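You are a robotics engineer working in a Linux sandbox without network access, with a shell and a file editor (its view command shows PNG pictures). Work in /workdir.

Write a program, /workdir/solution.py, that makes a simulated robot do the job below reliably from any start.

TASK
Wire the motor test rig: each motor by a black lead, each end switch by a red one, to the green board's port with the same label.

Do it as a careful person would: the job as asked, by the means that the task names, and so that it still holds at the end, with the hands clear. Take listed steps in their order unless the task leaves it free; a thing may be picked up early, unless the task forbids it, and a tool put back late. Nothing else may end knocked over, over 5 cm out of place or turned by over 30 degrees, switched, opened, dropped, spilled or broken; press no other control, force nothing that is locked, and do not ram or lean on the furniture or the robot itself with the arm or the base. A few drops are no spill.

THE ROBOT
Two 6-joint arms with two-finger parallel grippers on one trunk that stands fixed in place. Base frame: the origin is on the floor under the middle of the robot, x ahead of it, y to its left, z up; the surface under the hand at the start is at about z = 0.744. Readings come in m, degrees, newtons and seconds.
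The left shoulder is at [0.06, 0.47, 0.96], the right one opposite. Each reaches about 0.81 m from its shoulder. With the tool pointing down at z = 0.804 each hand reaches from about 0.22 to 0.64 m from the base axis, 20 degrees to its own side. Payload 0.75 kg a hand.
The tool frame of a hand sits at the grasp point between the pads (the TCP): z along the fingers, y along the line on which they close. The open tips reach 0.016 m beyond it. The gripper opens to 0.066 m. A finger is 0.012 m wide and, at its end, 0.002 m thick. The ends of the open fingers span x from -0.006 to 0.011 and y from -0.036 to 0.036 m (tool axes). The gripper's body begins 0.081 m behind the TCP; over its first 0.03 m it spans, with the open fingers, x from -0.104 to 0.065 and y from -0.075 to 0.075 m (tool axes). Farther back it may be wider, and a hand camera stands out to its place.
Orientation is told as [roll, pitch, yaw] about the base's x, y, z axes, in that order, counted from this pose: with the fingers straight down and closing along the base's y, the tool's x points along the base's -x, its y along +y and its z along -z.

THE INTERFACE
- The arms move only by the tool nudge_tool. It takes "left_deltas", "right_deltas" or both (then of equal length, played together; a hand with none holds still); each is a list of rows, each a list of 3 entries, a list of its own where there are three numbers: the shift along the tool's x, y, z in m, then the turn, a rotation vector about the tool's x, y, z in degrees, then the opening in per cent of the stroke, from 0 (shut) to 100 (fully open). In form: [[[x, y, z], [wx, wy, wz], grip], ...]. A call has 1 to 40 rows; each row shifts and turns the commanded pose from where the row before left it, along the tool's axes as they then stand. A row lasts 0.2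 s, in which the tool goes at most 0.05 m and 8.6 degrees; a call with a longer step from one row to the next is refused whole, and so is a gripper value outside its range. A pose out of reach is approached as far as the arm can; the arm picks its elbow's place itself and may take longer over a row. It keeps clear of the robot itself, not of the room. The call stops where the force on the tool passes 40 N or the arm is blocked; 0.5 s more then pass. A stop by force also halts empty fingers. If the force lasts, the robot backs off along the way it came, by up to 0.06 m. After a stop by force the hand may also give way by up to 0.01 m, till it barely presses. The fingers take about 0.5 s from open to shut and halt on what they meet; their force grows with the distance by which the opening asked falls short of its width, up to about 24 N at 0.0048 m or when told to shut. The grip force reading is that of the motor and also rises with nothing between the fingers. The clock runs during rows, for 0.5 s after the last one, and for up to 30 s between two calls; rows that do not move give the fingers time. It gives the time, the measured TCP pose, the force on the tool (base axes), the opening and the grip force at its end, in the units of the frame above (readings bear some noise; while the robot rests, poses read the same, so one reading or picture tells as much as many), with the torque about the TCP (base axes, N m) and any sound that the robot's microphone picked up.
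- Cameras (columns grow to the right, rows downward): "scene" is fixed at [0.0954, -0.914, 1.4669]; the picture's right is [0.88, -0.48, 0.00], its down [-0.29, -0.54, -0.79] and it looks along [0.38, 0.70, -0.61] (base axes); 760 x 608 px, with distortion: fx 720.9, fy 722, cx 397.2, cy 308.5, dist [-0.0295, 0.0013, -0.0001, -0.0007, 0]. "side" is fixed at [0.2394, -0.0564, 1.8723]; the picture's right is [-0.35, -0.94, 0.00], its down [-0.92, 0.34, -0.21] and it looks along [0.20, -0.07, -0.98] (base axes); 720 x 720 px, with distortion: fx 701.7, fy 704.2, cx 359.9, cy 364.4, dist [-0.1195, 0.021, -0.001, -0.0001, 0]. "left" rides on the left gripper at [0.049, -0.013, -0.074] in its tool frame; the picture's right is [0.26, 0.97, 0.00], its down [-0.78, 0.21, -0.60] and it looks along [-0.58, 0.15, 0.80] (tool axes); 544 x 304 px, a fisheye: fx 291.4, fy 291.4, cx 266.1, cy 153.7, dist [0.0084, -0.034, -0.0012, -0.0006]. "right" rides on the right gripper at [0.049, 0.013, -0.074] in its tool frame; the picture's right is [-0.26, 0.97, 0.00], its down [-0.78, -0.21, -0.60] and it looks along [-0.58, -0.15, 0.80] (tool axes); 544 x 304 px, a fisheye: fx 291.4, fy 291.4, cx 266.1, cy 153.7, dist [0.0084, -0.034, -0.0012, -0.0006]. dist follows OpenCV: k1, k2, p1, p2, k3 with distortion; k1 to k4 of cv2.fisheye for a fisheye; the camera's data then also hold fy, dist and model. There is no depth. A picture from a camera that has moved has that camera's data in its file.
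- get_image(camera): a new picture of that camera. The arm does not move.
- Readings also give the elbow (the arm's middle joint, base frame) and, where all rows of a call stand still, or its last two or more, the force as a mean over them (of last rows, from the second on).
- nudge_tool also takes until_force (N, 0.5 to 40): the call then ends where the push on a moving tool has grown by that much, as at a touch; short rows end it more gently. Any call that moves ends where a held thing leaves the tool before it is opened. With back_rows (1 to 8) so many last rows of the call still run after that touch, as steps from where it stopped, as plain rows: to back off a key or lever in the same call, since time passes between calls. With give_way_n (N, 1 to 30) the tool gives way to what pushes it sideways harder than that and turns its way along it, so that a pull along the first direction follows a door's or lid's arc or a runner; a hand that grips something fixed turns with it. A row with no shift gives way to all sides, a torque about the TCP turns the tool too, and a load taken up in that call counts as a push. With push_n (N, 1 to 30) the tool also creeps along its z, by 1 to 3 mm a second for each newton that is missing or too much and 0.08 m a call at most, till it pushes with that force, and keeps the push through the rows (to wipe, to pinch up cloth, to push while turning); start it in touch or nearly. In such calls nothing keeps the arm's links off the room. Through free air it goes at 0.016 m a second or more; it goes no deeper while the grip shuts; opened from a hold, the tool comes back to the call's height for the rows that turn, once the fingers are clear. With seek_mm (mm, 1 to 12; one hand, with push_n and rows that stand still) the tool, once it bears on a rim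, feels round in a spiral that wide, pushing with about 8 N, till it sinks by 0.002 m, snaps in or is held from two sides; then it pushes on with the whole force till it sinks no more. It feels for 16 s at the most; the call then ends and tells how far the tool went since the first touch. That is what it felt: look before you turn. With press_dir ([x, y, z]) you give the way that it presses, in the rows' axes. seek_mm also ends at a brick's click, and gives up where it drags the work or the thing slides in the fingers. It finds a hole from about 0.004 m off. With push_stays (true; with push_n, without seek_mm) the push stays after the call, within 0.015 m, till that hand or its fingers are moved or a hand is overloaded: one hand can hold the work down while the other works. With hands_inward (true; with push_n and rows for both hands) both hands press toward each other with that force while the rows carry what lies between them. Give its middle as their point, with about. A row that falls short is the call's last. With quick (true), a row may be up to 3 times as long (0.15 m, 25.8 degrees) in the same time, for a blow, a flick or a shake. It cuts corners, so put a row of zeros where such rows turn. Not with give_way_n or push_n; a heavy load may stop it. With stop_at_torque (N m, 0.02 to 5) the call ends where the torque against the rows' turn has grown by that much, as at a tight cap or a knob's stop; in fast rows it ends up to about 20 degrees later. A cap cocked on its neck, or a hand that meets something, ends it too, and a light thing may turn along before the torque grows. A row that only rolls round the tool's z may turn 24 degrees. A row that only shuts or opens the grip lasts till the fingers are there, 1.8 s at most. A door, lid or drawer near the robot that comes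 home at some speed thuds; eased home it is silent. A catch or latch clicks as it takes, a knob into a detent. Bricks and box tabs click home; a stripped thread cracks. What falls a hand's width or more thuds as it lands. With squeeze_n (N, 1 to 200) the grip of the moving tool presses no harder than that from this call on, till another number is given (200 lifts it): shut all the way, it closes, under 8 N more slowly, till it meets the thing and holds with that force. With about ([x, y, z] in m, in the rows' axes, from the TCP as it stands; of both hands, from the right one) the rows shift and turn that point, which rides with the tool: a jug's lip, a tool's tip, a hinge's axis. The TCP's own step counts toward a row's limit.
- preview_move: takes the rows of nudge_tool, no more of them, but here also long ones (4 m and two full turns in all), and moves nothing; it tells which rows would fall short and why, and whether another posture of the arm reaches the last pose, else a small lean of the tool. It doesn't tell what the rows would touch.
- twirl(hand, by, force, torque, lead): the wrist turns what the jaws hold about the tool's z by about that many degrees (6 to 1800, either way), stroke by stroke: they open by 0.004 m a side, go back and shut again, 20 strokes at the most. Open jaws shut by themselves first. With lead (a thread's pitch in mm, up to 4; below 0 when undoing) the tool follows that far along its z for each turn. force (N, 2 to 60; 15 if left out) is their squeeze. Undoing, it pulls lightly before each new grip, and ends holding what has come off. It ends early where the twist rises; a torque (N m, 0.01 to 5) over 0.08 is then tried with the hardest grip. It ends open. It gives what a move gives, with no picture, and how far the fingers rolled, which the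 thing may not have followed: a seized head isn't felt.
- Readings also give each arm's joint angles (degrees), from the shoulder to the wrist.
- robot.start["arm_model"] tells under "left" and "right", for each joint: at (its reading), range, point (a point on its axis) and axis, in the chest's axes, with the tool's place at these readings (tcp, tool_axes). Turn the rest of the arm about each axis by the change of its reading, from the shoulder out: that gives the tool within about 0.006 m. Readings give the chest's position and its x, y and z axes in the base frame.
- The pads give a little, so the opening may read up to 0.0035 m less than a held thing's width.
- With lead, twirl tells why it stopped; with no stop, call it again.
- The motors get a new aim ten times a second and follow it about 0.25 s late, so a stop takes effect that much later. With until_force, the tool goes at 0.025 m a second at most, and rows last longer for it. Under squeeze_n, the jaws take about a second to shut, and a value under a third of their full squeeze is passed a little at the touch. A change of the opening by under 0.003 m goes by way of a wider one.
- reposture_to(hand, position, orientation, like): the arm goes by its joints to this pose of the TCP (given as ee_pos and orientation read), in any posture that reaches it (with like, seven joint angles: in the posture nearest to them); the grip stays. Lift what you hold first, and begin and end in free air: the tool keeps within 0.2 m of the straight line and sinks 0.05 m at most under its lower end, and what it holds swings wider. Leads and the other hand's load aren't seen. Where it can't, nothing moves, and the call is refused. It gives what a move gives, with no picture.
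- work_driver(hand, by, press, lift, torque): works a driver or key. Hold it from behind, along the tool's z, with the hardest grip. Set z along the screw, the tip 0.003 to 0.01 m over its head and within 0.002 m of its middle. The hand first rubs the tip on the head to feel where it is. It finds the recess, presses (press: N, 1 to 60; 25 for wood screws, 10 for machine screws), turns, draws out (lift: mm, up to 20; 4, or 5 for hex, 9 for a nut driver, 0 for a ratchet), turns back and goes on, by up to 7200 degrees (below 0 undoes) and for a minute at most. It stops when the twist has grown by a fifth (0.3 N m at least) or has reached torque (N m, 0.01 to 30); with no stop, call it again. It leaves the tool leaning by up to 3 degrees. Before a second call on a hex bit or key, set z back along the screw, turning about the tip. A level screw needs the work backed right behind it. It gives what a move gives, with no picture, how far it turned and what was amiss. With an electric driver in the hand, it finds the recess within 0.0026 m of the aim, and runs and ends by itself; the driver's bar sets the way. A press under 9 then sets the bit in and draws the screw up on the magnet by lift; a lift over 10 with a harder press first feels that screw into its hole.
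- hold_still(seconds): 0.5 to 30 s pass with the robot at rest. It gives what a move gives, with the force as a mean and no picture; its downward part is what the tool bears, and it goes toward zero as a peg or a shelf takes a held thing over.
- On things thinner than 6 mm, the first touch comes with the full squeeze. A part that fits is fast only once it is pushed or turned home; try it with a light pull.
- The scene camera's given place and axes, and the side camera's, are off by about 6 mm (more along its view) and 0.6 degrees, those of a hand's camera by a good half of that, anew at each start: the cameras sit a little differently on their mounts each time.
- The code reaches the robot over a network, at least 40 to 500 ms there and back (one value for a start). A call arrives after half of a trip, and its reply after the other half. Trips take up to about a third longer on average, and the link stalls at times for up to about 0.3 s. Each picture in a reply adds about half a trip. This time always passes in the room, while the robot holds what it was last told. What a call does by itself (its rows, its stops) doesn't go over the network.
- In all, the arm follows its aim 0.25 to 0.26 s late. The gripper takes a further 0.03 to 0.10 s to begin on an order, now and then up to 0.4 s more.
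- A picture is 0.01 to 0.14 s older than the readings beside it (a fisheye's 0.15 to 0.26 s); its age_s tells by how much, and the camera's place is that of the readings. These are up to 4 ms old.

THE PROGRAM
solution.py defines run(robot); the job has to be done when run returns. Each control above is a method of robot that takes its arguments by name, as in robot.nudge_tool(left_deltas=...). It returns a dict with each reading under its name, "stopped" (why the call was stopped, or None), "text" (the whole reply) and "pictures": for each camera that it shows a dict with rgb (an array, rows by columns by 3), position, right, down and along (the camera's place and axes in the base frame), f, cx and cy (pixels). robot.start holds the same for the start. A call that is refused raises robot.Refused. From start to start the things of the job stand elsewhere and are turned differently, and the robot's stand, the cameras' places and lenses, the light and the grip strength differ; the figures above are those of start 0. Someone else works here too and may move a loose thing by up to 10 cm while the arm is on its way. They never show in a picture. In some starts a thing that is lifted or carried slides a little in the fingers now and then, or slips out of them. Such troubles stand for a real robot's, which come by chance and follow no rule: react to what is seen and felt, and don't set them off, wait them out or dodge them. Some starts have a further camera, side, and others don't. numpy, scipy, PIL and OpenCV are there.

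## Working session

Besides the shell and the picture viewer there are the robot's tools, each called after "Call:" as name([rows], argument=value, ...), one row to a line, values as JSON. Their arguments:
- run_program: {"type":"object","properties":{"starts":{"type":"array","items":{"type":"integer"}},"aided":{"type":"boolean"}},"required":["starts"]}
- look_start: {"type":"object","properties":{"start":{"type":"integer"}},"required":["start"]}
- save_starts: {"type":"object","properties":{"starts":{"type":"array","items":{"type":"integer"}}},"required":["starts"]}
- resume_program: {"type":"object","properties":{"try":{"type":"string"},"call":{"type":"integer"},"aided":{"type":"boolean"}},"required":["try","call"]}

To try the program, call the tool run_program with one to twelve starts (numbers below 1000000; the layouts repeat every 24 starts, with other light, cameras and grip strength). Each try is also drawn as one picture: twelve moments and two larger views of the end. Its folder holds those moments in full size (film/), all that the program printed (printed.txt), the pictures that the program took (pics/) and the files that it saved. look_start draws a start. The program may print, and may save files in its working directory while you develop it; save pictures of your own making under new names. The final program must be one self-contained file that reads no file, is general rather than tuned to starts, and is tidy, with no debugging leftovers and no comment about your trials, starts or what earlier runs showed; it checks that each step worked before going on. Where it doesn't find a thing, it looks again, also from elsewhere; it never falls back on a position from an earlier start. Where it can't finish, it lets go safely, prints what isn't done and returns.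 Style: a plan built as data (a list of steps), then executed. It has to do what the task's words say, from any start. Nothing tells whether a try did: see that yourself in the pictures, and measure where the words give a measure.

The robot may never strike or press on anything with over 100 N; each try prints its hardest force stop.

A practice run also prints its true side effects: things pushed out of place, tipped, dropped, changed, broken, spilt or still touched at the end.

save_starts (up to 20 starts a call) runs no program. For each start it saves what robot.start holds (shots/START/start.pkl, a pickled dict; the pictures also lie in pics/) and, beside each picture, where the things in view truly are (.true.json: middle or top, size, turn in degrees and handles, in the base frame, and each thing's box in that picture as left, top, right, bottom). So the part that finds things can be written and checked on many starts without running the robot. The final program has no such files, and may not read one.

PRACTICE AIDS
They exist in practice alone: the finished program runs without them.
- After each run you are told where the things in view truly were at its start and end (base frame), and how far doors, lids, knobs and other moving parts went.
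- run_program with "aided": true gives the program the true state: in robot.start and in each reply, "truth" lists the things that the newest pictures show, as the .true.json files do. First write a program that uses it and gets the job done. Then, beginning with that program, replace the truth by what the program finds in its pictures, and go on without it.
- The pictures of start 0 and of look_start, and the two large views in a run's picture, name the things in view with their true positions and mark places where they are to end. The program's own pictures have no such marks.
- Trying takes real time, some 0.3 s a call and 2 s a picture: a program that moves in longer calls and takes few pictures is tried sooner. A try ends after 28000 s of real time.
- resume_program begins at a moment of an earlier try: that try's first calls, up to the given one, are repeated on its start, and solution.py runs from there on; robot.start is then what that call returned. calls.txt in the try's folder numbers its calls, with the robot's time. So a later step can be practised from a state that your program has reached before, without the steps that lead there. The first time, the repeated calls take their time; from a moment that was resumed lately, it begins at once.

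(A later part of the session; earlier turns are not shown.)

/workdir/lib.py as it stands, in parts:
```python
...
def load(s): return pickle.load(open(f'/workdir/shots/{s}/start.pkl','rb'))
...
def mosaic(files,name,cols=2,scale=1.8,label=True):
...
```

Call:
run_program(starts=[0,1,2,3,4,5,6,7,8,9,10,11], aided=true)

```text
start 0: the program ran to its end; ended at 52 s after 34 calls; force stops 0; side effects: none; picture: runs/016_start0/film.png
truly, at the start (base frame, m): motor lead middle [0.453, 0.029, 0.744]; motor plug middle [0.409, 0.202, 0.746], turned 13.0 degrees; motor plug middle [0.492, -0.145, 0.745], turned 10.0 degrees; motor lead middle [0.462, -0.369, 0.743]; motor plug middle [0.451, -0.191, 0.745], turned 3.0 degrees; motor plug middle [0.473, -0.547, 0.745], turned 3.0 degrees; motor lead middle [0.59, -0.06, 0.743]; motor plug middle [0.584, 0.118, 0.745], turned 2.0 degrees; motor plug middle [0.597, -0.239, 0.745], turned 2.0 degrees; motor lead middle [0.541, -0.415, 0.744]; motor plug middle [0.535, -0.236, 0.746], turned 2.0 degrees; motor plug middle [0.542, -0.593, 0.745], turned 1.0 degrees; switch lead middle [0.441, 0.094, 0.743]; switch plug middle [0.45, 0.256, 0.745], turned -1.0 degrees; switch plug middle [0.441, -0.068, 0.745], turned 3.0 degrees; switch lead middle [0.548, -0.298, 0.743]
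truly, at the end (base frame, m): motor lead middle [0.453, 0.029, 0.744]; motor plug middle [0.409, 0.202, 0.746], turned 13.0 degrees; motor plug middle [0.492, -0.145, 0.745], turned 10.0 degrees; motor lead middle [0.462, -0.369, 0.743]; motor plug middle [0.451, -0.191, 0.745], turned 3.0 degrees; motor plug middle [0.473, -0.547, 0.745], turned 3.0 degrees; motor lead middle [0.59, -0.06, 0.743]; motor plug middle [0.584, 0.118, 0.745], turned 2.0 degrees; motor plug middle [0.597, -0.239, 0.745], turned 2.0 degrees; motor lead middle [0.541, -0.415, 0.744]; motor plug middle [0.535, -0.236, 0.746], turned 2.0 degrees; motor plug middle [0.542, -0.593, 0.745], turned 1.0 degrees; switch lead middle [0.441, 0.094, 0.743]; switch plug middle [0.45, 0.256, 0.745], turned -1.0 degrees; switch plug middle [0.441, -0.068, 0.745], turned 3.0 degrees; switch lead middle [0.548, -0.298, 0.743]
left mount 1.0
right mount 0.98
left cal [286.  60. 980.] (315, np.float64(0.89), 2)
left cal [328.  60. 920.] (156, np.float64(0.99), 1)
left cal [327.2  60.  920. ] (434, np.float64(0.89), 0)
left 2 (208, np.float64(0.84), 0, array([-0.3,  0. , -0. ]))
left 3 (81, np.float64(0.95), 0, array([-0.4,  0.6, -0.1]))
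right cal [ 286.4 -281.3  980. ] (454, np.float64(0.97), 2)
right cal [ 326.6 -281.3  920. ] (386, np.float64(0.95), 0)
right cal [ 326.9 -281.3  920. ] (432, np.float64(0.96), 1)
right 1 (673, np.float64(0.85), 1, array([-0.3, -0.1, -0.6]))
right 0 (637, np.float64(0.92), 0, array([-0. , -0.3, -0.2]))
right -1 (398, np.float64(0.94), 1, array([-0.2, -0.6,  0.1]))
right -2 (249, np.float64(0.92), 1, array([0.2, 0.1, 1.1]))
right -3 (94, np.float64(0.88), 0, array([-0.1, -0.4,  0.5]))

start 1: the program ran to its end; ended at 53 s after 34 calls; force stops 0; side effects: none; picture: runs/016_start1/film.png
truly, at the start (base frame, m): motor lead middle [0.512, -0.136, 0.744]; motor plug middle [0.538, 0.04, 0.745], turned -3.0 degrees; motor plug middle [0.469, -0.309, 0.745], turned -18.0 degrees; motor lead middle [0.561, -0.432, 0.743]; motor plug middle [0.596, -0.261, 0.745], turned -23.0 degrees; motor plug middle [0.564, -0.61, 0.745], turned 6.0 degrees; motor lead middle [0.595, -0.001, 0.743]; motor plug middle [0.66, 0.166, 0.745], turned -22.0 degrees; motor plug middle [0.534, -0.169, 0.745], turned -19.0 degrees; motor lead middle [0.615, -0.495, 0.743]; motor plug middle [0.637, -0.317, 0.745], turned -7.0 degrees; motor plug middle [0.594, -0.672, 0.745], turned -7.0 degrees; switch lead middle [0.532, -0.096, 0.743]; switch plug middle [0.58, 0.057, 0.745], turned -10.0 degrees; switch plug middle [0.47, -0.247, 0.745], turned -18.0 degrees; switch lead middle [0.586, -0.339, 0.743]
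truly, at the end (base frame, m): motor lead middle [0.512, -0.136, 0.744]; motor plug middle [0.538, 0.04, 0.745], turned -3.0 degrees; motor plug middle [0.469, -0.309, 0.745], turned -18.0 degrees; motor lead middle [0.561, -0.432, 0.743]; motor plug middle [0.596, -0.261, 0.745], turned -23.0 degrees; motor plug middle [0.564, -0.61, 0.745], turned 6.0 degrees; motor lead middle [0.595, -0.001, 0.743]; motor plug middle [0.66, 0.166, 0.745], turned -22.0 degrees; motor plug middle [0.534, -0.169, 0.745], turned -19.0 degrees; motor lead middle [0.615, -0.495, 0.743]; motor plug middle [0.637, -0.317, 0.745], turned -7.0 degrees; motor plug middle [0.594, -0.672, 0.745], turned -7.0 degrees; switch lead middle [0.532, -0.096, 0.743]; switch plug middle [0.58, 0.057, 0.745], turned -10.0 degrees; switch plug middle [0.47, -0.247, 0.745], turned -18.0 degrees; switch lead middle [0.586, -0.339, 0.743]
left mount 0.99
right mount 0.99
left cal [338.  60. 980.] (415, np.float64(0.89), 2)
left cal [376.  60. 920.] (88, np.float64(1.0), 1)
left cal [375.8  60.  920. ] (263, np.float64(0.87), 1)
left 2 (229, np.float64(0.85), 0, array([ 0.1,  0. , -0.3]))
left 3 (94, np.float64(0.94), 1, array([1.1, 0.6, 0. ]))
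right cal [ 334.8 -336.   980. ] (606, np.float64(0.9), 12)
right cal [ 373.1 -336.   920. ] (378, np.float64(0.94), 6)
right cal [ 373.2 -336.   920. ] (465, np.float64(0.95), 1)
right 1 (667, np.float64(0.83), 3, array([1.3, 0.7, 2.2]))
right 0 (624, np.float64(0.91), 1, array([-0.2,  0. ,  0.2]))
right -1 (355, np.float64(0.9), 1, array([-0.6, -0.8, -0.1]))
right -2 (241, np.float64(0.87), 2, array([-1. , -0.9,  0.6]))
right -3 (90, np.float64(0.93), 1, array([-0.4, -0.5,  0.4]))

start 2: the program ran to its end; ended at 63 s after 34 calls; force stops 0; side effects: none; picture: runs/016_start2/film.png
truly, at the start (base frame, m): motor lead middle [0.427, 0.117, 0.743]; motor plug middle [0.376, 0.288, 0.745], turned 17.0 degrees; motor plug middle [0.478, -0.054, 0.746], turned 17.0 degrees; motor lead middle [0.446, -0.337, 0.744]; motor plug middle [0.44, -0.158, 0.745], turned 2.0 degrees; motor plug middle [0.451, -0.515, 0.745], turned 2.0 degrees; motor lead middle [0.562, 0.117, 0.743]; motor plug middle [0.553, 0.295, 0.745], turned 3.0 degrees; motor plug middle [0.57, -0.062, 0.745], turned 3.0 degrees; motor lead middle [0.511, -0.401, 0.743]; motor plug middle [0.568, -0.232, 0.745], turned -19.0 degrees; motor plug middle [0.455, -0.57, 0.745], turned -19.0 degrees; switch lead middle [0.463, 0.049, 0.743]; switch plug middle [0.473, 0.212, 0.745], turned -3.0 degrees; switch plug middle [0.453, -0.114, 0.745], turned -3.0 degrees; switch lead middle [0.428, -0.403, 0.743]
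truly, at the end (base frame, m): motor lead middle [0.427, 0.117, 0.743]; motor plug middle [0.376, 0.288, 0.745], turned 17.0 degrees; motor plug middle [0.478, -0.054, 0.746], turned 17.0 degrees; motor lead middle [0.446, -0.337, 0.744]; motor plug middle [0.44, -0.158, 0.745], turned 2.0 degrees; motor plug middle [0.451, -0.515, 0.745], turned 2.0 degrees; motor lead middle [0.562, 0.117, 0.743]; motor plug middle [0.553, 0.295, 0.745], turned 3.0 degrees; motor plug middle [0.57, -0.062, 0.745], turned 3.0 degrees; motor lead middle [0.511, -0.401, 0.743]; motor plug middle [0.568, -0.232, 0.745], turned -19.0 degrees; motor plug middle [0.455, -0.57, 0.745], turned -19.0 degrees; switch lead middle [0.463, 0.049, 0.743]; switch plug middle [0.473, 0.212, 0.745], turned -3.0 degrees; switch plug middle [0.453, -0.114, 0.745], turned -3.0 degrees; switch lead middle [0.428, -0.403, 0.743]
left mount 0.99
right mount 0.97
left cal [286.  60. 980.] (412, np.float64(0.89), 2)
left cal [321.2  60.  920. ] (221, np.float64(0.97), 1)
left cal [320.8  60.  920. ] (321, np.float64(0.88), 0)
left 1 (459, np.float64(0.91), 0, array([-0.1,  0.2, -0.2]))
left 2 (213, np.float64(0.85), 1, array([ 0.1,  0.5, -0.2]))
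left 3 (80, np.float64(0.95), 1, array([-0.6,  1.1,  0.1]))
right cal [ 279.2 -232.3  980. ] (588, np.float64(0.93), 1)
right cal [ 322.5 -232.3  920. ] (383, np.float64(0.95), 1)
right cal [ 323.  -232.3  920. ] (422, np.float64(0.93), 1)
right 0 (640, np.float64(0.9), 0, array([ 0.4, -0.1, -0.6]))
right -1 (431, np.float64(0.93), 0, array([-0.5,  0.2,  0.2]))
right -2 (229, np.float64(0.91), 1, array([-0.4,  0.1,  1. ]))
right -3 (103, np.float64(0.9), 1, array([-0.2, -0.5,  0.2]))

start 3: the program ran to its end; ended at 50 s after 34 calls; force stops 0; side effects: none; picture: runs/016_start3/film.png
truly, at the start (base frame, m): motor lead middle [0.547, 0.121, 0.743]; motor plug middle [0.614, 0.285, 0.745], turned -20.0 degrees; motor plug middle [0.503, -0.048, 0.745], turned -3.0 degrees; motor lead middle [0.46, -0.194, 0.743]; motor plug middle [0.415, -0.021, 0.745], turned 13.0 degrees; motor plug middle [0.508, -0.366, 0.745], turned 15.0 degrees; motor lead middle [0.542, 0.144, 0.744]; motor plug middle [0.536, 0.322, 0.745], turned -8.0 degrees; motor plug middle [0.582, -0.028, 0.745], turned 16.0 degrees; motor lead middle [0.559, -0.234, 0.743]; motor plug middle [0.538, -0.056, 0.745], turned 7.0 degrees; motor plug middle [0.58, -0.411, 0.745], turned 7.0 degrees; switch lead middle [0.439, 0.176, 0.743]; switch plug middle [0.42, 0.338, 0.745], turned 7.0 degrees; switch plug middle [0.458, 0.014, 0.745], turned 7.0 degrees; switch lead middle [0.442, -0.319, 0.743]
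truly, at the end (base frame, m): motor lead middle [0.547, 0.121, 0.743]; motor plug middle [0.614, 0.285, 0.745], turned -20.0 degrees; motor plug middle [0.503, -0.048, 0.745], turned -3.0 degrees; motor lead middle [0.46, -0.194, 0.743]; motor plug middle [0.415, -0.021, 0.745], turned 13.0 degrees; motor plug middle [0.508, -0.366, 0.745], turned 15.0 degrees; motor lead middle [0.542, 0.144, 0.744]; motor plug middle [0.536, 0.322, 0.745], turned -8.0 degrees; motor plug middle [0.582, -0.028, 0.745], turned 16.0 degrees; motor lead middle [0.559, -0.234, 0.743]; motor plug middle [0.538, -0.056, 0.745], turned 7.0 degrees; motor plug middle [0.58, -0.411, 0.745], turned 7.0 degrees; switch lead middle [0.439, 0.176, 0.743]; switch plug middle [0.42, 0.338, 0.745], turned 7.0 degrees; switch plug middle [0.458, 0.014, 0.745], turned 7.0 degrees; switch lead middle [0.442, -0.319, 0.743]
left mount 1.0
right mount 0.98
left cal [290.  60. 980.] (369, np.float64(0.86), 7)
left cal [327.2  60.  920. ] (251, np.float64(0.9), 1)
left cal [327.1  60.  920. ] (442, np.float64(0.88), 2)
left 1 (420, np.float64(0.88), 0, array([-0.3,  0.2,  0.3]))
left 2 (232, np.float64(0.86), 1, array([-0.6,  0.5,  0.7]))
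left 3 (94, np.float64(0.92), 1, array([0.2, 1. , 0.5]))
right cal [ 285.4 -176.2  980. ] (618, np.float64(0.93), 6)
right cal [ 323.6 -176.2  920. ] (384, np.float64(0.93), 1)
right cal [ 323.7 -176.2  920. ] (366, np.float64(0.93), 2)
right 0 (649, np.float64(0.91), 0, array([ 0.4,  0.2, -0.2]))
right -1 (458, np.float64(0.93), 1, array([-0.3, -0.7, -0.4]))
right -2 (264, np.float64(0.86), 1, array([ 0.3, -0.6,  0.7]))
right -3 (126, np.float64(0.89), 1, array([-0.3, -0.8,  0.2]))

start 4: the program ran to its end; ended at 59 s after 34 calls; force stops 0; side effects: none; picture: runs/016_start4/film.png
truly, at the start (base frame, m): motor lead middle [0.455, 0.307, 0.744]; motor plug middle [0.493, 0.481, 0.745], turned -12.0 degrees; motor plug middle [0.418, 0.132, 0.745], turned -12.0 degrees; motor lead middle [0.459, -0.189, 0.743]; motor plug middle [0.436, -0.012, 0.745], turned 7.0 degrees; motor plug middle [0.481, -0.366, 0.745], turned 7.0 degrees; motor lead middle [0.509, 0.205, 0.743]; motor plug middle [0.498, 0.384, 0.745], turned 1.0 degrees; motor plug middle [0.532, 0.029, 0.745], turned 9.0 degrees; motor lead middle [0.577, -0.222, 0.743]; motor plug middle [0.55, -0.045, 0.745], turned 9.0 degrees; motor plug middle [0.604, -0.398, 0.745], turned 9.0 degrees; switch lead middle [0.46, 0.284, 0.743]; switch plug middle [0.437, 0.445, 0.745], turned 8.0 degrees; switch plug middle [0.479, 0.121, 0.745], turned 8.0 degrees; switch lead middle [0.442, -0.245, 0.743]
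truly, at the end (base frame, m): motor lead middle [0.455, 0.307, 0.744]; motor plug middle [0.493, 0.481, 0.745], turned -12.0 degrees; motor plug middle [0.418, 0.132, 0.745], turned -12.0 degrees; motor lead middle [0.459, -0.189, 0.743]; motor plug middle [0.436, -0.012, 0.745], turned 7.0 degrees; motor plug middle [0.481, -0.366, 0.745], turned 7.0 degrees; motor lead middle [0.509, 0.205, 0.743]; motor plug middle [0.498, 0.384, 0.745], turned 1.0 degrees; motor plug middle [0.532, 0.029, 0.745], turned 9.0 degrees; motor lead middle [0.577, -0.222, 0.743]; motor plug middle [0.55, -0.045, 0.745], turned 9.0 degrees; motor plug middle [0.604, -0.398, 0.745], turned 9.0 degrees; switch lead middle [0.46, 0.284, 0.743]; switch plug middle [0.437, 0.445, 0.745], turned 8.0 degrees; switch plug middle [0.479, 0.121, 0.745], turned 8.0 degrees; switch lead middle [0.442, -0.245, 0.743]
left mount 0.99
right mount 0.97
left cal [286. 120. 980.] (528, np.float64(0.91), 1)
left cal [327.4 120.  920. ] (392, np.float64(0.96), 1)
left cal [326.4 120.  920. ] (466, np.float64(0.88), 1)
left 0 (654, np.float64(0.93), 1, array([ 0. , -0.3, -0.4]))
left 1 (429, np.float64(0.89), 0, array([ 0.1,  0. , -0.3]))
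left 2 (215, np.float64(0.86), 1, array([0.6, 0.3, 0.6]))
left 3 (92, np.float64(0.98), 1, array([0.3, 1. , 0.2]))
right cal [285.  -80.4 980. ] (384, np.float64(0.95), 10)
right cal [325.8 -80.4 920. ] (381, np.float64(0.94), 2)
right cal [326.  -80.4 920. ] (393, np.float64(0.94), 1)
right -1 (412, np.float64(0.91), 0, array([ 0. , -0.2,  0.3]))
right -2 (220, np.float64(0.86), 1, array([ 0.7, -0.1,  1.3]))
right -3 (90, np.float64(0.91), 1, array([ 0.3, -0.8,  0.5]))

start 5: the program ran to its end; ended at 50 s after 34 calls; force stops 0; side effects: none; picture: runs/016_start5/film.png
truly, at the start (base frame, m): motor lead middle [0.538, -0.05, 0.743]; motor plug middle [0.558, 0.128, 0.745], turned -6.0 degrees; motor plug middle [0.519, -0.227, 0.745], turned -6.0 degrees; motor lead middle [0.519, -0.334, 0.743]; motor plug middle [0.465, -0.164, 0.745], turned 16.0 degrees; motor plug middle [0.572, -0.504, 0.745], turned 18.0 degrees; motor lead middle [0.566, 0.046, 0.743]; motor plug middle [0.565, 0.225, 0.745], turned 0.0 degrees; motor plug middle [0.567, -0.132, 0.745], turned 0.0 degrees; motor lead middle [0.598, -0.421, 0.743]; motor plug middle [0.61, -0.243, 0.745], turned -4.0 degrees; motor plug middle [0.585, -0.599, 0.745], turned -4.0 degrees; switch lead middle [0.525, 0.015, 0.743]; switch plug middle [0.521, 0.179, 0.745], turned 1.0 degrees; switch plug middle [0.527, -0.148, 0.748], turned -4.0 degrees; switch lead middle [0.495, -0.399, 0.744]
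truly, at the end (base frame, m): motor lead middle [0.538, -0.05, 0.743]; motor plug middle [0.558, 0.128, 0.745], turned -6.0 degrees; motor plug middle [0.519, -0.227, 0.745], turned -6.0 degrees; motor lead middle [0.519, -0.334, 0.743]; motor plug middle [0.465, -0.164, 0.745], turned 16.0 degrees; motor plug middle [0.572, -0.504, 0.745], turned 18.0 degrees; motor lead middle [0.566, 0.046, 0.743]; motor plug middle [0.565, 0.225, 0.745], turned 0.0 degrees; motor plug middle [0.567, -0.132, 0.745], turned 0.0 degrees; motor lead middle [0.598, -0.421, 0.743]; motor plug middle [0.61, -0.243, 0.745], turned -4.0 degrees; motor plug middle [0.585, -0.599, 0.745], turned -4.0 degrees; switch lead middle [0.525, 0.015, 0.743]; switch plug middle [0.521, 0.179, 0.745], turned 1.0 degrees; switch plug middle [0.527, -0.148, 0.748], turned -4.0 degrees; switch lead middle [0.495, -0.399, 0.744]
left mount 0.99
right mount 0.95
left cal [342.  60. 980.] (300, np.float64(0.9), 3)
left cal [377.3  60.  920. ] (88, np.float64(1.0), 1)
left cal [376.9  60.  920. ] (338, np.float64(0.88), 3)
left 2 (216, np.float64(0.85), 1, array([-0.5, -0.1, -0.2]))
left 3 (73, np.float64(0.94), 1, array([-0.2,  1. , -0.4]))
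right cal [ 336.2 -335.   980. ] (460, np.float64(0.94), 2)
right cal [ 375.2 -335.   920. ] (358, np.float64(0.94), 2)
right cal [ 374.8 -335.   920. ] (480, np.float64(0.93), 0)
right 1 (622, np.float64(0.85), 2, array([ 0.5,  0.6, -0.6]))
right 0 (581, np.float64(0.93), 1, array([ 0.1, -0.4,  0.4]))
right -1 (297, np.float64(0.92), 1, array([-0.3, -0.4,  0.3]))
right -2 (169, np.float64(0.88), 2, array([ 0.1, -0.4,  1.1]))
right -3 (43, np.float64(0.93), 0, array([-0.4, -0.4,  0.5]))

start 6: the program ran to its end; ended at 51 s after 34 calls; force stops 0; side effects: none; picture: runs/016_start6/film.png
truly, at the start (base frame, m): motor lead middle [0.563, -0.06, 0.743]; motor plug middle [0.53, 0.116, 0.745], turned 12.0 degrees; motor plug middle [0.6, -0.234, 0.745], turned 12.0 degrees; motor lead middle [0.442, -0.398, 0.743]; motor plug middle [0.425, -0.221, 0.745], turned 4.0 degrees; motor plug middle [0.465, -0.575, 0.745], turned 8.0 degrees; motor lead middle [0.59, 0.069, 0.743]; motor plug middle [0.583, 0.247, 0.745], turned -1.0 degrees; motor plug middle [0.629, -0.102, 0.745], turned 24.0 degrees; motor lead middle [0.558, -0.339, 0.743]; motor plug middle [0.559, -0.16, 0.745], turned 4.0 degrees; motor plug middle [0.543, -0.517, 0.745], turned -6.0 degrees; switch lead middle [0.426, 0.013, 0.743]; switch plug middle [0.429, 0.177, 0.745], turned -1.0 degrees; switch plug middle [0.423, -0.15, 0.745], turned -1.0 degrees; switch lead middle [0.417, -0.468, 0.746]
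truly, at the end (base frame, m): motor lead middle [0.563, -0.06, 0.743]; motor plug middle [0.53, 0.116, 0.745], turned 12.0 degrees; motor plug middle [0.6, -0.234, 0.745], turned 12.0 degrees; motor lead middle [0.442, -0.398, 0.743]; motor plug middle [0.425, -0.221, 0.745], turned 4.0 degrees; motor plug middle [0.465, -0.575, 0.745], turned 8.0 degrees; motor lead middle [0.59, 0.069, 0.743]; motor plug middle [0.583, 0.247, 0.745], turned -1.0 degrees; motor plug middle [0.629, -0.102, 0.745], turned 24.0 degrees; motor lead middle [0.558, -0.339, 0.743]; motor plug middle [0.559, -0.16, 0.745], turned 4.0 degrees; motor plug middle [0.543, -0.517, 0.745], turned -6.0 degrees; switch lead middle [0.426, 0.013, 0.743]; switch plug middle [0.429, 0.177, 0.745], turned -1.0 degrees; switch plug middle [0.423, -0.15, 0.745], turned -1.0 degrees; switch lead middle [0.417, -0.468, 0.746]
left mount 1.0
right mount 1.0
left cal [290.  60. 980.] (267, np.float64(0.89), 4)
left cal [332.2  60.  920. ] (154, np.float64(0.98), 3)
left cal [331.6  60.  920. ] (424, np.float64(0.88), 1)
left 2 (206, np.float64(0.84), 1, array([-0.3,  0.7,  0.2]))
left 3 (87, np.float64(0.96), 1, array([-0.8,  0.9,  0.2]))
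right cal [ 291.3 -276.8  980. ] (591, np.float64(0.94), 4)
right cal [ 324.4 -276.8  920. ] (359, np.float64(0.89), 1)
right cal [ 324.1 -276.8  920. ] (435, np.float64(0.92), 1)
right 1 (730, np.float64(0.9), 1, array([-1.6,  0.3, -1.5]))
right 0 (640, np.float64(0.89), 0, array([ 0.2, -0.3, -0.1]))
right -1 (412, np.float64(0.92), 1, array([-0.6, -0.4,  0.2]))
right -2 (262, np.float64(0.86), 1, array([ 0.1, -0.8,  1.1]))
right -3 (111, np.float64(0.85), 1, array([ 0.2, -0.9,  0.6]))

start 7: the program ran to its end; ended at 55 s after 34 calls; force stops 0; side effects: none; picture: runs/016_start7/film.png
truly, at the start (base frame, m): motor lead middle [0.49, 0.191, 0.743]; motor plug middle [0.499, 0.369, 0.745], turned -3.0 degrees; motor plug middle [0.48, 0.013, 0.745], turned -3.0 degrees; motor lead middle [0.494, -0.306, 0.743]; motor plug middle [0.515, -0.128, 0.745], turned -7.0 degrees; motor plug middle [0.472, -0.483, 0.745], turned -7.0 degrees; motor lead middle [0.567, 0.015, 0.743]; motor plug middle [0.546, 0.193, 0.745], turned 7.0 degrees; motor plug middle [0.59, -0.162, 0.745], turned 6.0 degrees; motor lead middle [0.562, -0.179, 0.744]; motor plug middle [0.594, -0.004, 0.746], turned -13.0 degrees; motor plug middle [0.537, -0.356, 0.745], turned -8.0 degrees; switch lead middle [0.452, 0.174, 0.743]; switch plug middle [0.455, 0.338, 0.745], turned -1.0 degrees; switch plug middle [0.449, 0.011, 0.745], turned -1.0 degrees; switch lead middle [0.42, -0.172, 0.743]
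truly, at the end (base frame, m): motor lead middle [0.49, 0.191, 0.743]; motor plug middle [0.499, 0.369, 0.745], turned -3.0 degrees; motor plug middle [0.48, 0.013, 0.745], turned -3.0 degrees; motor lead middle [0.494, -0.306, 0.743]; motor plug middle [0.515, -0.128, 0.745], turned -7.0 degrees; motor plug middle [0.472, -0.483, 0.745], turned -7.0 degrees; motor lead middle [0.567, 0.015, 0.743]; motor plug middle [0.546, 0.193, 0.745], turned 7.0 degrees; motor plug middle [0.59, -0.162, 0.745], turned 6.0 degrees; motor lead middle [0.562, -0.179, 0.744]; motor plug middle [0.594, -0.004, 0.746], turned -13.0 degrees; motor plug middle [0.537, -0.356, 0.745], turned -8.0 degrees; switch lead middle [0.452, 0.174, 0.743]; switch plug middle [0.455, 0.338, 0.745], turned -1.0 degrees; switch plug middle [0.449, 0.011, 0.745], turned -1.0 degrees; switch lead middle [0.42, -0.172, 0.743]
left mount 0.97
right mount 1.0
left cal [294.  60. 980.] (392, np.float64(0.92), 1)
left cal [328.5  60.  920. ] (260, np.float64(0.92), 1)
left cal [327.5  60.  920. ] (387, np.float64(0.89), 1)
left 1 (432, np.float64(0.92), 0, array([-0.3, -0. , -0.2]))
left 2 (212, np.float64(0.87), 1, array([-2.5,  0.7, -0.2]))
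left 3 (83, np.float64(0.95), 1, array([-0.9,  0.8,  0.6]))
right cal [ 285.8 -183.   980. ] (591, np.float64(0.94), 3)
right cal [ 326.7 -183.   920. ] (379, np.float64(0.94), 3)
right cal [ 327.1 -183.   920. ] (484, np.float64(0.94), 1)
right 0 (624, np.float64(0.92), 0, array([-0.2, -0.1,  0.1]))
right -1 (383, np.float64(0.92), 0, array([-0.4, -0.4, -0.2]))
right -2 (241, np.float64(0.88), 1, array([-0.1, -0.3,  0.8]))
right -3 (94, np.float64(0.93), 0, array([ 0.2, -0.4,  0.2]))

start 8: the program ran to its end; ended at 54 s after 34 calls; force stops 0; side effects: none; picture: runs/016_start8/film.png
truly, at the start (base frame, m): motor lead middle [0.547, 0.192, 0.743]; motor plug middle [0.497, 0.364, 0.745], turned 15.0 degrees; motor plug middle [0.593, 0.02, 0.745], turned 15.0 degrees; motor lead middle [0.493, -0.219, 0.743]; motor plug middle [0.478, -0.041, 0.745], turned 5.0 degrees; motor plug middle [0.508, -0.397, 0.745], turned 5.0 degrees; motor lead middle [0.515, 0.179, 0.744]; motor plug middle [0.622, 0.316, 0.745], turned -52.0 degrees; motor plug middle [0.477, 0.016, 0.745], turned 6.0 degrees; motor lead middle [0.532, -0.172, 0.743]; motor plug middle [0.519, 0.006, 0.745], turned 4.0 degrees; motor plug middle [0.545, -0.35, 0.745], turned 4.0 degrees; switch lead middle [0.42, 0.211, 0.743]; switch plug middle [0.41, 0.374, 0.745], turned 3.0 degrees; switch plug middle [0.43, 0.048, 0.745], turned 3.0 degrees; switch lead middle [0.427, -0.224, 0.743]
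truly, at the end (base frame, m): motor lead middle [0.547, 0.192, 0.743]; motor plug middle [0.497, 0.364, 0.745], turned 15.0 degrees; motor plug middle [0.593, 0.02, 0.745], turned 15.0 degrees; motor lead middle [0.493, -0.219, 0.743]; motor plug middle [0.478, -0.041, 0.745], turned 5.0 degrees; motor plug middle [0.508, -0.397, 0.745], turned 5.0 degrees; motor lead middle [0.515, 0.179, 0.744]; motor plug middle [0.622, 0.316, 0.745], turned -52.0 degrees; motor plug middle [0.477, 0.016, 0.745], turned 6.0 degrees; motor lead middle [0.532, -0.172, 0.743]; motor plug middle [0.519, 0.006, 0.745], turned 4.0 degrees; motor plug middle [0.545, -0.35, 0.745], turned 4.0 degrees; switch lead middle [0.42, 0.211, 0.743]; switch plug middle [0.41, 0.374, 0.745], turned 3.0 degrees; switch plug middle [0.43, 0.048, 0.745], turned 3.0 degrees; switch lead middle [0.427, -0.224, 0.743]
left mount 1.0
right mount 0.97
left cal [286. 124. 980.] (538, np.float64(0.89), 2)
left cal [323. 124. 920.] (406, np.float64(0.96), 1)
left cal [322.1 124.  920. ] (363, np.float64(0.87), 2)
left 0 (713, np.float64(0.91), 0, array([-0.1, -0.5, -0.2]))
left 1 (522, np.float64(0.9), 1, array([-0.8,  0.1, -0.3]))
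left 2 (292, np.float64(0.85), 0, array([ 0.1, -0.1,  0. ]))
left 3 (125, np.float64(0.91), 1, array([-0.1,  0.7,  0.6]))
right cal [281.8 -76.6 980. ] (581, np.float64(0.96), 2)
right cal [321.  -76.6 920. ] (396, np.float64(0.96), 0)
right cal [320.9 -76.6 920. ] (436, np.float64(0.93), 1)
right -1 (466, np.float64(0.94), 0, array([-0.1, -0.2,  0.1]))
right -2 (274, np.float64(0.9), 1, array([ 0.5, -0.5,  1. ]))
right -3 (114, np.float64(0.93), 1, array([ 0.7, -0.5,  1.1]))

start 9: the program ran to its end; ended at 55 s after 34 calls; force stops 0; side effects: none; picture: runs/016_start9/film.png
truly, at the start (base frame, m): motor lead middle [0.5, 0.084, 0.743]; motor plug middle [0.513, 0.262, 0.745], turned -4.0 degrees; motor plug middle [0.487, -0.094, 0.745], turned -4.0 degrees; motor lead middle [0.479, -0.333, 0.743]; motor plug middle [0.483, -0.154, 0.745], turned -1.0 degrees; motor plug middle [0.476, -0.511, 0.745], turned -1.0 degrees; motor lead middle [0.575, 0.037, 0.743]; motor plug middle [0.605, 0.213, 0.745], turned -10.0 degrees; motor plug middle [0.545, -0.139, 0.745], turned -10.0 degrees; motor lead middle [0.564, -0.398, 0.743]; motor plug middle [0.547, -0.22, 0.745], turned 6.0 degrees; motor plug middle [0.582, -0.576, 0.745], turned 6.0 degrees; switch lead middle [0.413, 0.106, 0.743]; switch plug middle [0.375, 0.265, 0.745], turned 13.0 degrees; switch plug middle [0.451, -0.053, 0.745], turned 13.0 degrees; switch lead middle [0.427, -0.371, 0.743]
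truly, at the end (base frame, m): motor lead middle [0.5, 0.084, 0.743]; motor plug middle [0.513, 0.262, 0.745], turned -4.0 degrees; motor plug middle [0.487, -0.094, 0.745], turned -4.0 degrees; motor lead middle [0.479, -0.333, 0.743]; motor plug middle [0.483, -0.154, 0.745], turned -1.0 degrees; motor plug middle [0.476, -0.511, 0.745], turned -1.0 degrees; motor lead middle [0.575, 0.037, 0.743]; motor plug middle [0.605, 0.213, 0.745], turned -10.0 degrees; motor plug middle [0.545, -0.139, 0.745], turned -10.0 degrees; motor lead middle [0.564, -0.398, 0.743]; motor plug middle [0.547, -0.22, 0.745], turned 6.0 degrees; motor plug middle [0.582, -0.576, 0.745], turned 6.0 degrees; switch lead middle [0.413, 0.106, 0.743]; switch plug middle [0.375, 0.265, 0.745], turned 13.0 degrees; switch plug middle [0.451, -0.053, 0.745], turned 13.0 degrees; switch lead middle [0.427, -0.371, 0.743]
left mount 1.0
right mount 0.99
left cal [294.  60. 980.] (412, np.float64(0.9), 2)
left cal [325.  60. 920.] (153, np.float64(0.97), 1)
left cal [324.8  60.  920. ] (299, np.float64(0.81), 4)
left 2 (283, np.float64(0.85), 0, array([0. , 0.1, 0.4]))
left 3 (126, np.float64(0.91), 0, array([0.7, 0.4, 0.5]))
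right cal [ 284.  -278.8  980. ] None
right cal [ 324.  -278.8  920. ] (309, np.float64(0.92), 20)
right cal [ 326.3 -278.8  920. ] (423, np.float64(0.95), 5)
right 1 (697, np.float64(0.85), 4, array([ 0.3, -0.5, -1. ]))
right 0 (677, np.float64(0.9), 1, array([-0. , -0.2,  0.5]))
right -1 (478, np.float64(0.93), 1, array([-0.2, -0.2,  0.8]))
right -2 (307, np.float64(0.88), 2, array([-0. , -0.9,  1.4]))
right -3 (125, np.float64(0.91), 1, array([-0.1, -1. ,  1. ]))

start 10: the program ran to its end; ended at 51 s after 34 calls; force stops 0; side effects: none; picture: runs/016_start10/film.png
truly, at the start (base frame, m): motor lead middle [0.436, 0.155, 0.744]; motor plug middle [0.403, 0.331, 0.745], turned 11.0 degrees; motor plug middle [0.47, -0.02, 0.746], turned 11.0 degrees; motor lead middle [0.458, -0.415, 0.743]; motor plug middle [0.497, -0.241, 0.745], turned -13.0 degrees; motor plug middle [0.419, -0.589, 0.745], turned -14.0 degrees; motor lead middle [0.585, 0.074, 0.743]; motor plug middle [0.553, 0.249, 0.745], turned 10.0 degrees; motor plug middle [0.617, -0.102, 0.745], turned 10.0 degrees; motor lead middle [0.513, -0.414, 0.743]; motor plug middle [0.545, -0.238, 0.745], turned -10.0 degrees; motor plug middle [0.482, -0.59, 0.745], turned -10.0 degrees; switch lead middle [0.437, 0.08, 0.743]; switch plug middle [0.461, 0.241, 0.745], turned -8.0 degrees; switch plug middle [0.413, -0.082, 0.745], turned -8.0 degrees; switch lead middle [0.444, -0.35, 0.743]
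truly, at the end (base frame, m): motor lead middle [0.436, 0.155, 0.744]; motor plug middle [0.403, 0.331, 0.745], turned 11.0 degrees; motor plug middle [0.47, -0.02, 0.746], turned 11.0 degrees; motor lead middle [0.458, -0.415, 0.743]; motor plug middle [0.497, -0.241, 0.745], turned -13.0 degrees; motor plug middle [0.419, -0.589, 0.745], turned -14.0 degrees; motor lead middle [0.585, 0.074, 0.743]; motor plug middle [0.553, 0.249, 0.745], turned 10.0 degrees; motor plug middle [0.617, -0.102, 0.745], turned 10.0 degrees; motor lead middle [0.513, -0.414, 0.743]; motor plug middle [0.545, -0.238, 0.745], turned -10.0 degrees; motor plug middle [0.482, -0.59, 0.745], turned -10.0 degrees; switch lead middle [0.437, 0.08, 0.743]; switch plug middle [0.461, 0.241, 0.745], turned -8.0 degrees; switch plug middle [0.413, -0.082, 0.745], turned -8.0 degrees; switch lead middle [0.444, -0.35, 0.743]
left mount 0.97
right mount 0.98
left cal [290.  60. 980.] (450, np.float64(0.9), 3)
left cal [327.2  60.  920. ] (215, np.float64(0.97), 1)
left cal [328.  60. 920.] (484, np.float64(0.88), 1)
left 1 (414, np.float64(0.91), 1, array([-0.2, -0.6,  0.3]))
left 2 (192, np.float64(0.84), 0, array([0.8, 0.1, 0.2]))
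left 3 (89, np.float64(0.95), 0, array([1. , 0.3, 0.3]))
right cal [ 288.3 -230.2  980. ] (513, np.float64(0.96), 1)
right cal [ 330.3 -230.2  920. ] (392, np.float64(0.95), 0)
right cal [ 330.4 -230.2  920. ] (457, np.float64(0.96), 0)
right 0 (657, np.float64(0.92), 0, array([ 0.2, -0.3, -0.1]))
right -1 (437, np.float64(0.94), 0, array([-0.3, -0.2,  0.3]))
right -2 (278, np.float64(0.92), 1, array([-0.5, -0.6,  1. ]))
right -3 (113, np.float64(0.9), 0, array([ 0.1, -0.3,  0.5]))

start 11: the program ran to its end; ended at 58 s after 34 calls; force stops 0; side effects: none; picture: runs/016_start11/film.png
truly, at the start (base frame, m): motor lead middle [0.508, 0.282, 0.743]; motor plug middle [0.527, 0.46, 0.745], turned -6.0 degrees; motor plug middle [0.49, 0.105, 0.745], turned -6.0 degrees; motor lead middle [0.482, -0.254, 0.743]; motor plug middle [0.522, -0.08, 0.745], turned -13.0 degrees; motor plug middle [0.441, -0.428, 0.745], turned -13.0 degrees; motor lead middle [0.55, 0.218, 0.743]; motor plug middle [0.595, 0.391, 0.745], turned -15.0 degrees; motor plug middle [0.505, 0.046, 0.745], turned -15.0 degrees; motor lead middle [0.594, -0.108, 0.743]; motor plug middle [0.571, 0.069, 0.745], turned 8.0 degrees; motor plug middle [0.619, -0.285, 0.745], turned 8.0 degrees; switch lead middle [0.433, 0.184, 0.743]; switch plug middle [0.438, 0.348, 0.745], turned -2.0 degrees; switch plug middle [0.427, 0.021, 0.745], turned -2.0 degrees; switch lead middle [0.441, -0.18, 0.743]
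truly, at the end (base frame, m): motor lead middle [0.508, 0.282, 0.743]; motor plug middle [0.527, 0.46, 0.745], turned -6.0 degrees; motor plug middle [0.49, 0.105, 0.745], turned -6.0 degrees; motor lead middle [0.482, -0.254, 0.743]; motor plug middle [0.522, -0.08, 0.745], turned -13.0 degrees; motor plug middle [0.441, -0.428, 0.745], turned -13.0 degrees; motor lead middle [0.55, 0.218, 0.743]; motor plug middle [0.595, 0.391, 0.745], turned -15.0 degrees; motor plug middle [0.505, 0.046, 0.745], turned -15.0 degrees; motor lead middle [0.594, -0.108, 0.743]; motor plug middle [0.571, 0.069, 0.745], turned 8.0 degrees; motor plug middle [0.619, -0.285, 0.745], turned 8.0 degrees; switch lead middle [0.433, 0.184, 0.743]; switch plug middle [0.438, 0.348, 0.745], turned -2.0 degrees; switch plug middle [0.427, 0.021, 0.745], turned -2.0 degrees; switch lead middle [0.441, -0.18, 0.743]
left mount 1.0
right mount 0.95
left cal [290. 120. 980.] (475, np.float64(0.94), 3)
left cal [317.8 120.  920. ] (405, np.float64(0.99), 0)
left cal [318. 120. 920.] (367, np.float64(0.83), 1)
left 0 (649, np.float64(0.92), 0, array([-0.2, -0.3,  0. ]))
left 1 (445, np.float64(0.92), 0, array([-0.1,  0.1,  0. ]))
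left 2 (249, np.float64(0.83), 1, array([0.9, 0.5, 0.5]))
left 3 (87, np.float64(0.95), 0, array([0.2, 0.6, 0.1]))
right cal [276.8 -78.8 980. ] (573, np.float64(0.94), 2)
right cal [319.6 -78.8 920. ] (382, np.float64(0.93), 0)
right cal [319.6 -78.8 920. ] (434, np.float64(0.96), 1)
right -1 (440, np.float64(0.89), 0, array([ 0.1, -0.1, -0. ]))
right -2 (243, np.float64(0.9), 1, array([ 0.2, -0.1,  1. ]))
right -3 (96, np.float64(0.86), 1, array([ 0.2, -0.8,  0.4]))
```

```bash
cd /workdir
cat > sv.py <<'EOF'
from dbg import *
from lib import *
def survey(s):
    f=sorted(glob.glob(f'/workdir/runs/*_start{s}/survey.pkl'))[0]
    d=pickle.load(open(f,'rb'))
    for v,_ in d['views']: v.img=cv2.GaussianBlur(v.rgb.astype(np.float32),(0,0),0.7)
    T={}
    for _,t in d['views']:
        for x in t or []:
            if 'plug' in x['name']: T[tuple(x['centre'])]=x
    d['truth']=list(T.values()); d['views']=[v for v,_ in d['views']]
    return d
EOF
python -c "
from sv import *
d=survey(1); mosaic([v.rgb for v in d['views']]+[survey(6)['views'][-2].rgb],'m',cols=2,scale=1.5)"
```

```text
(no output)
```

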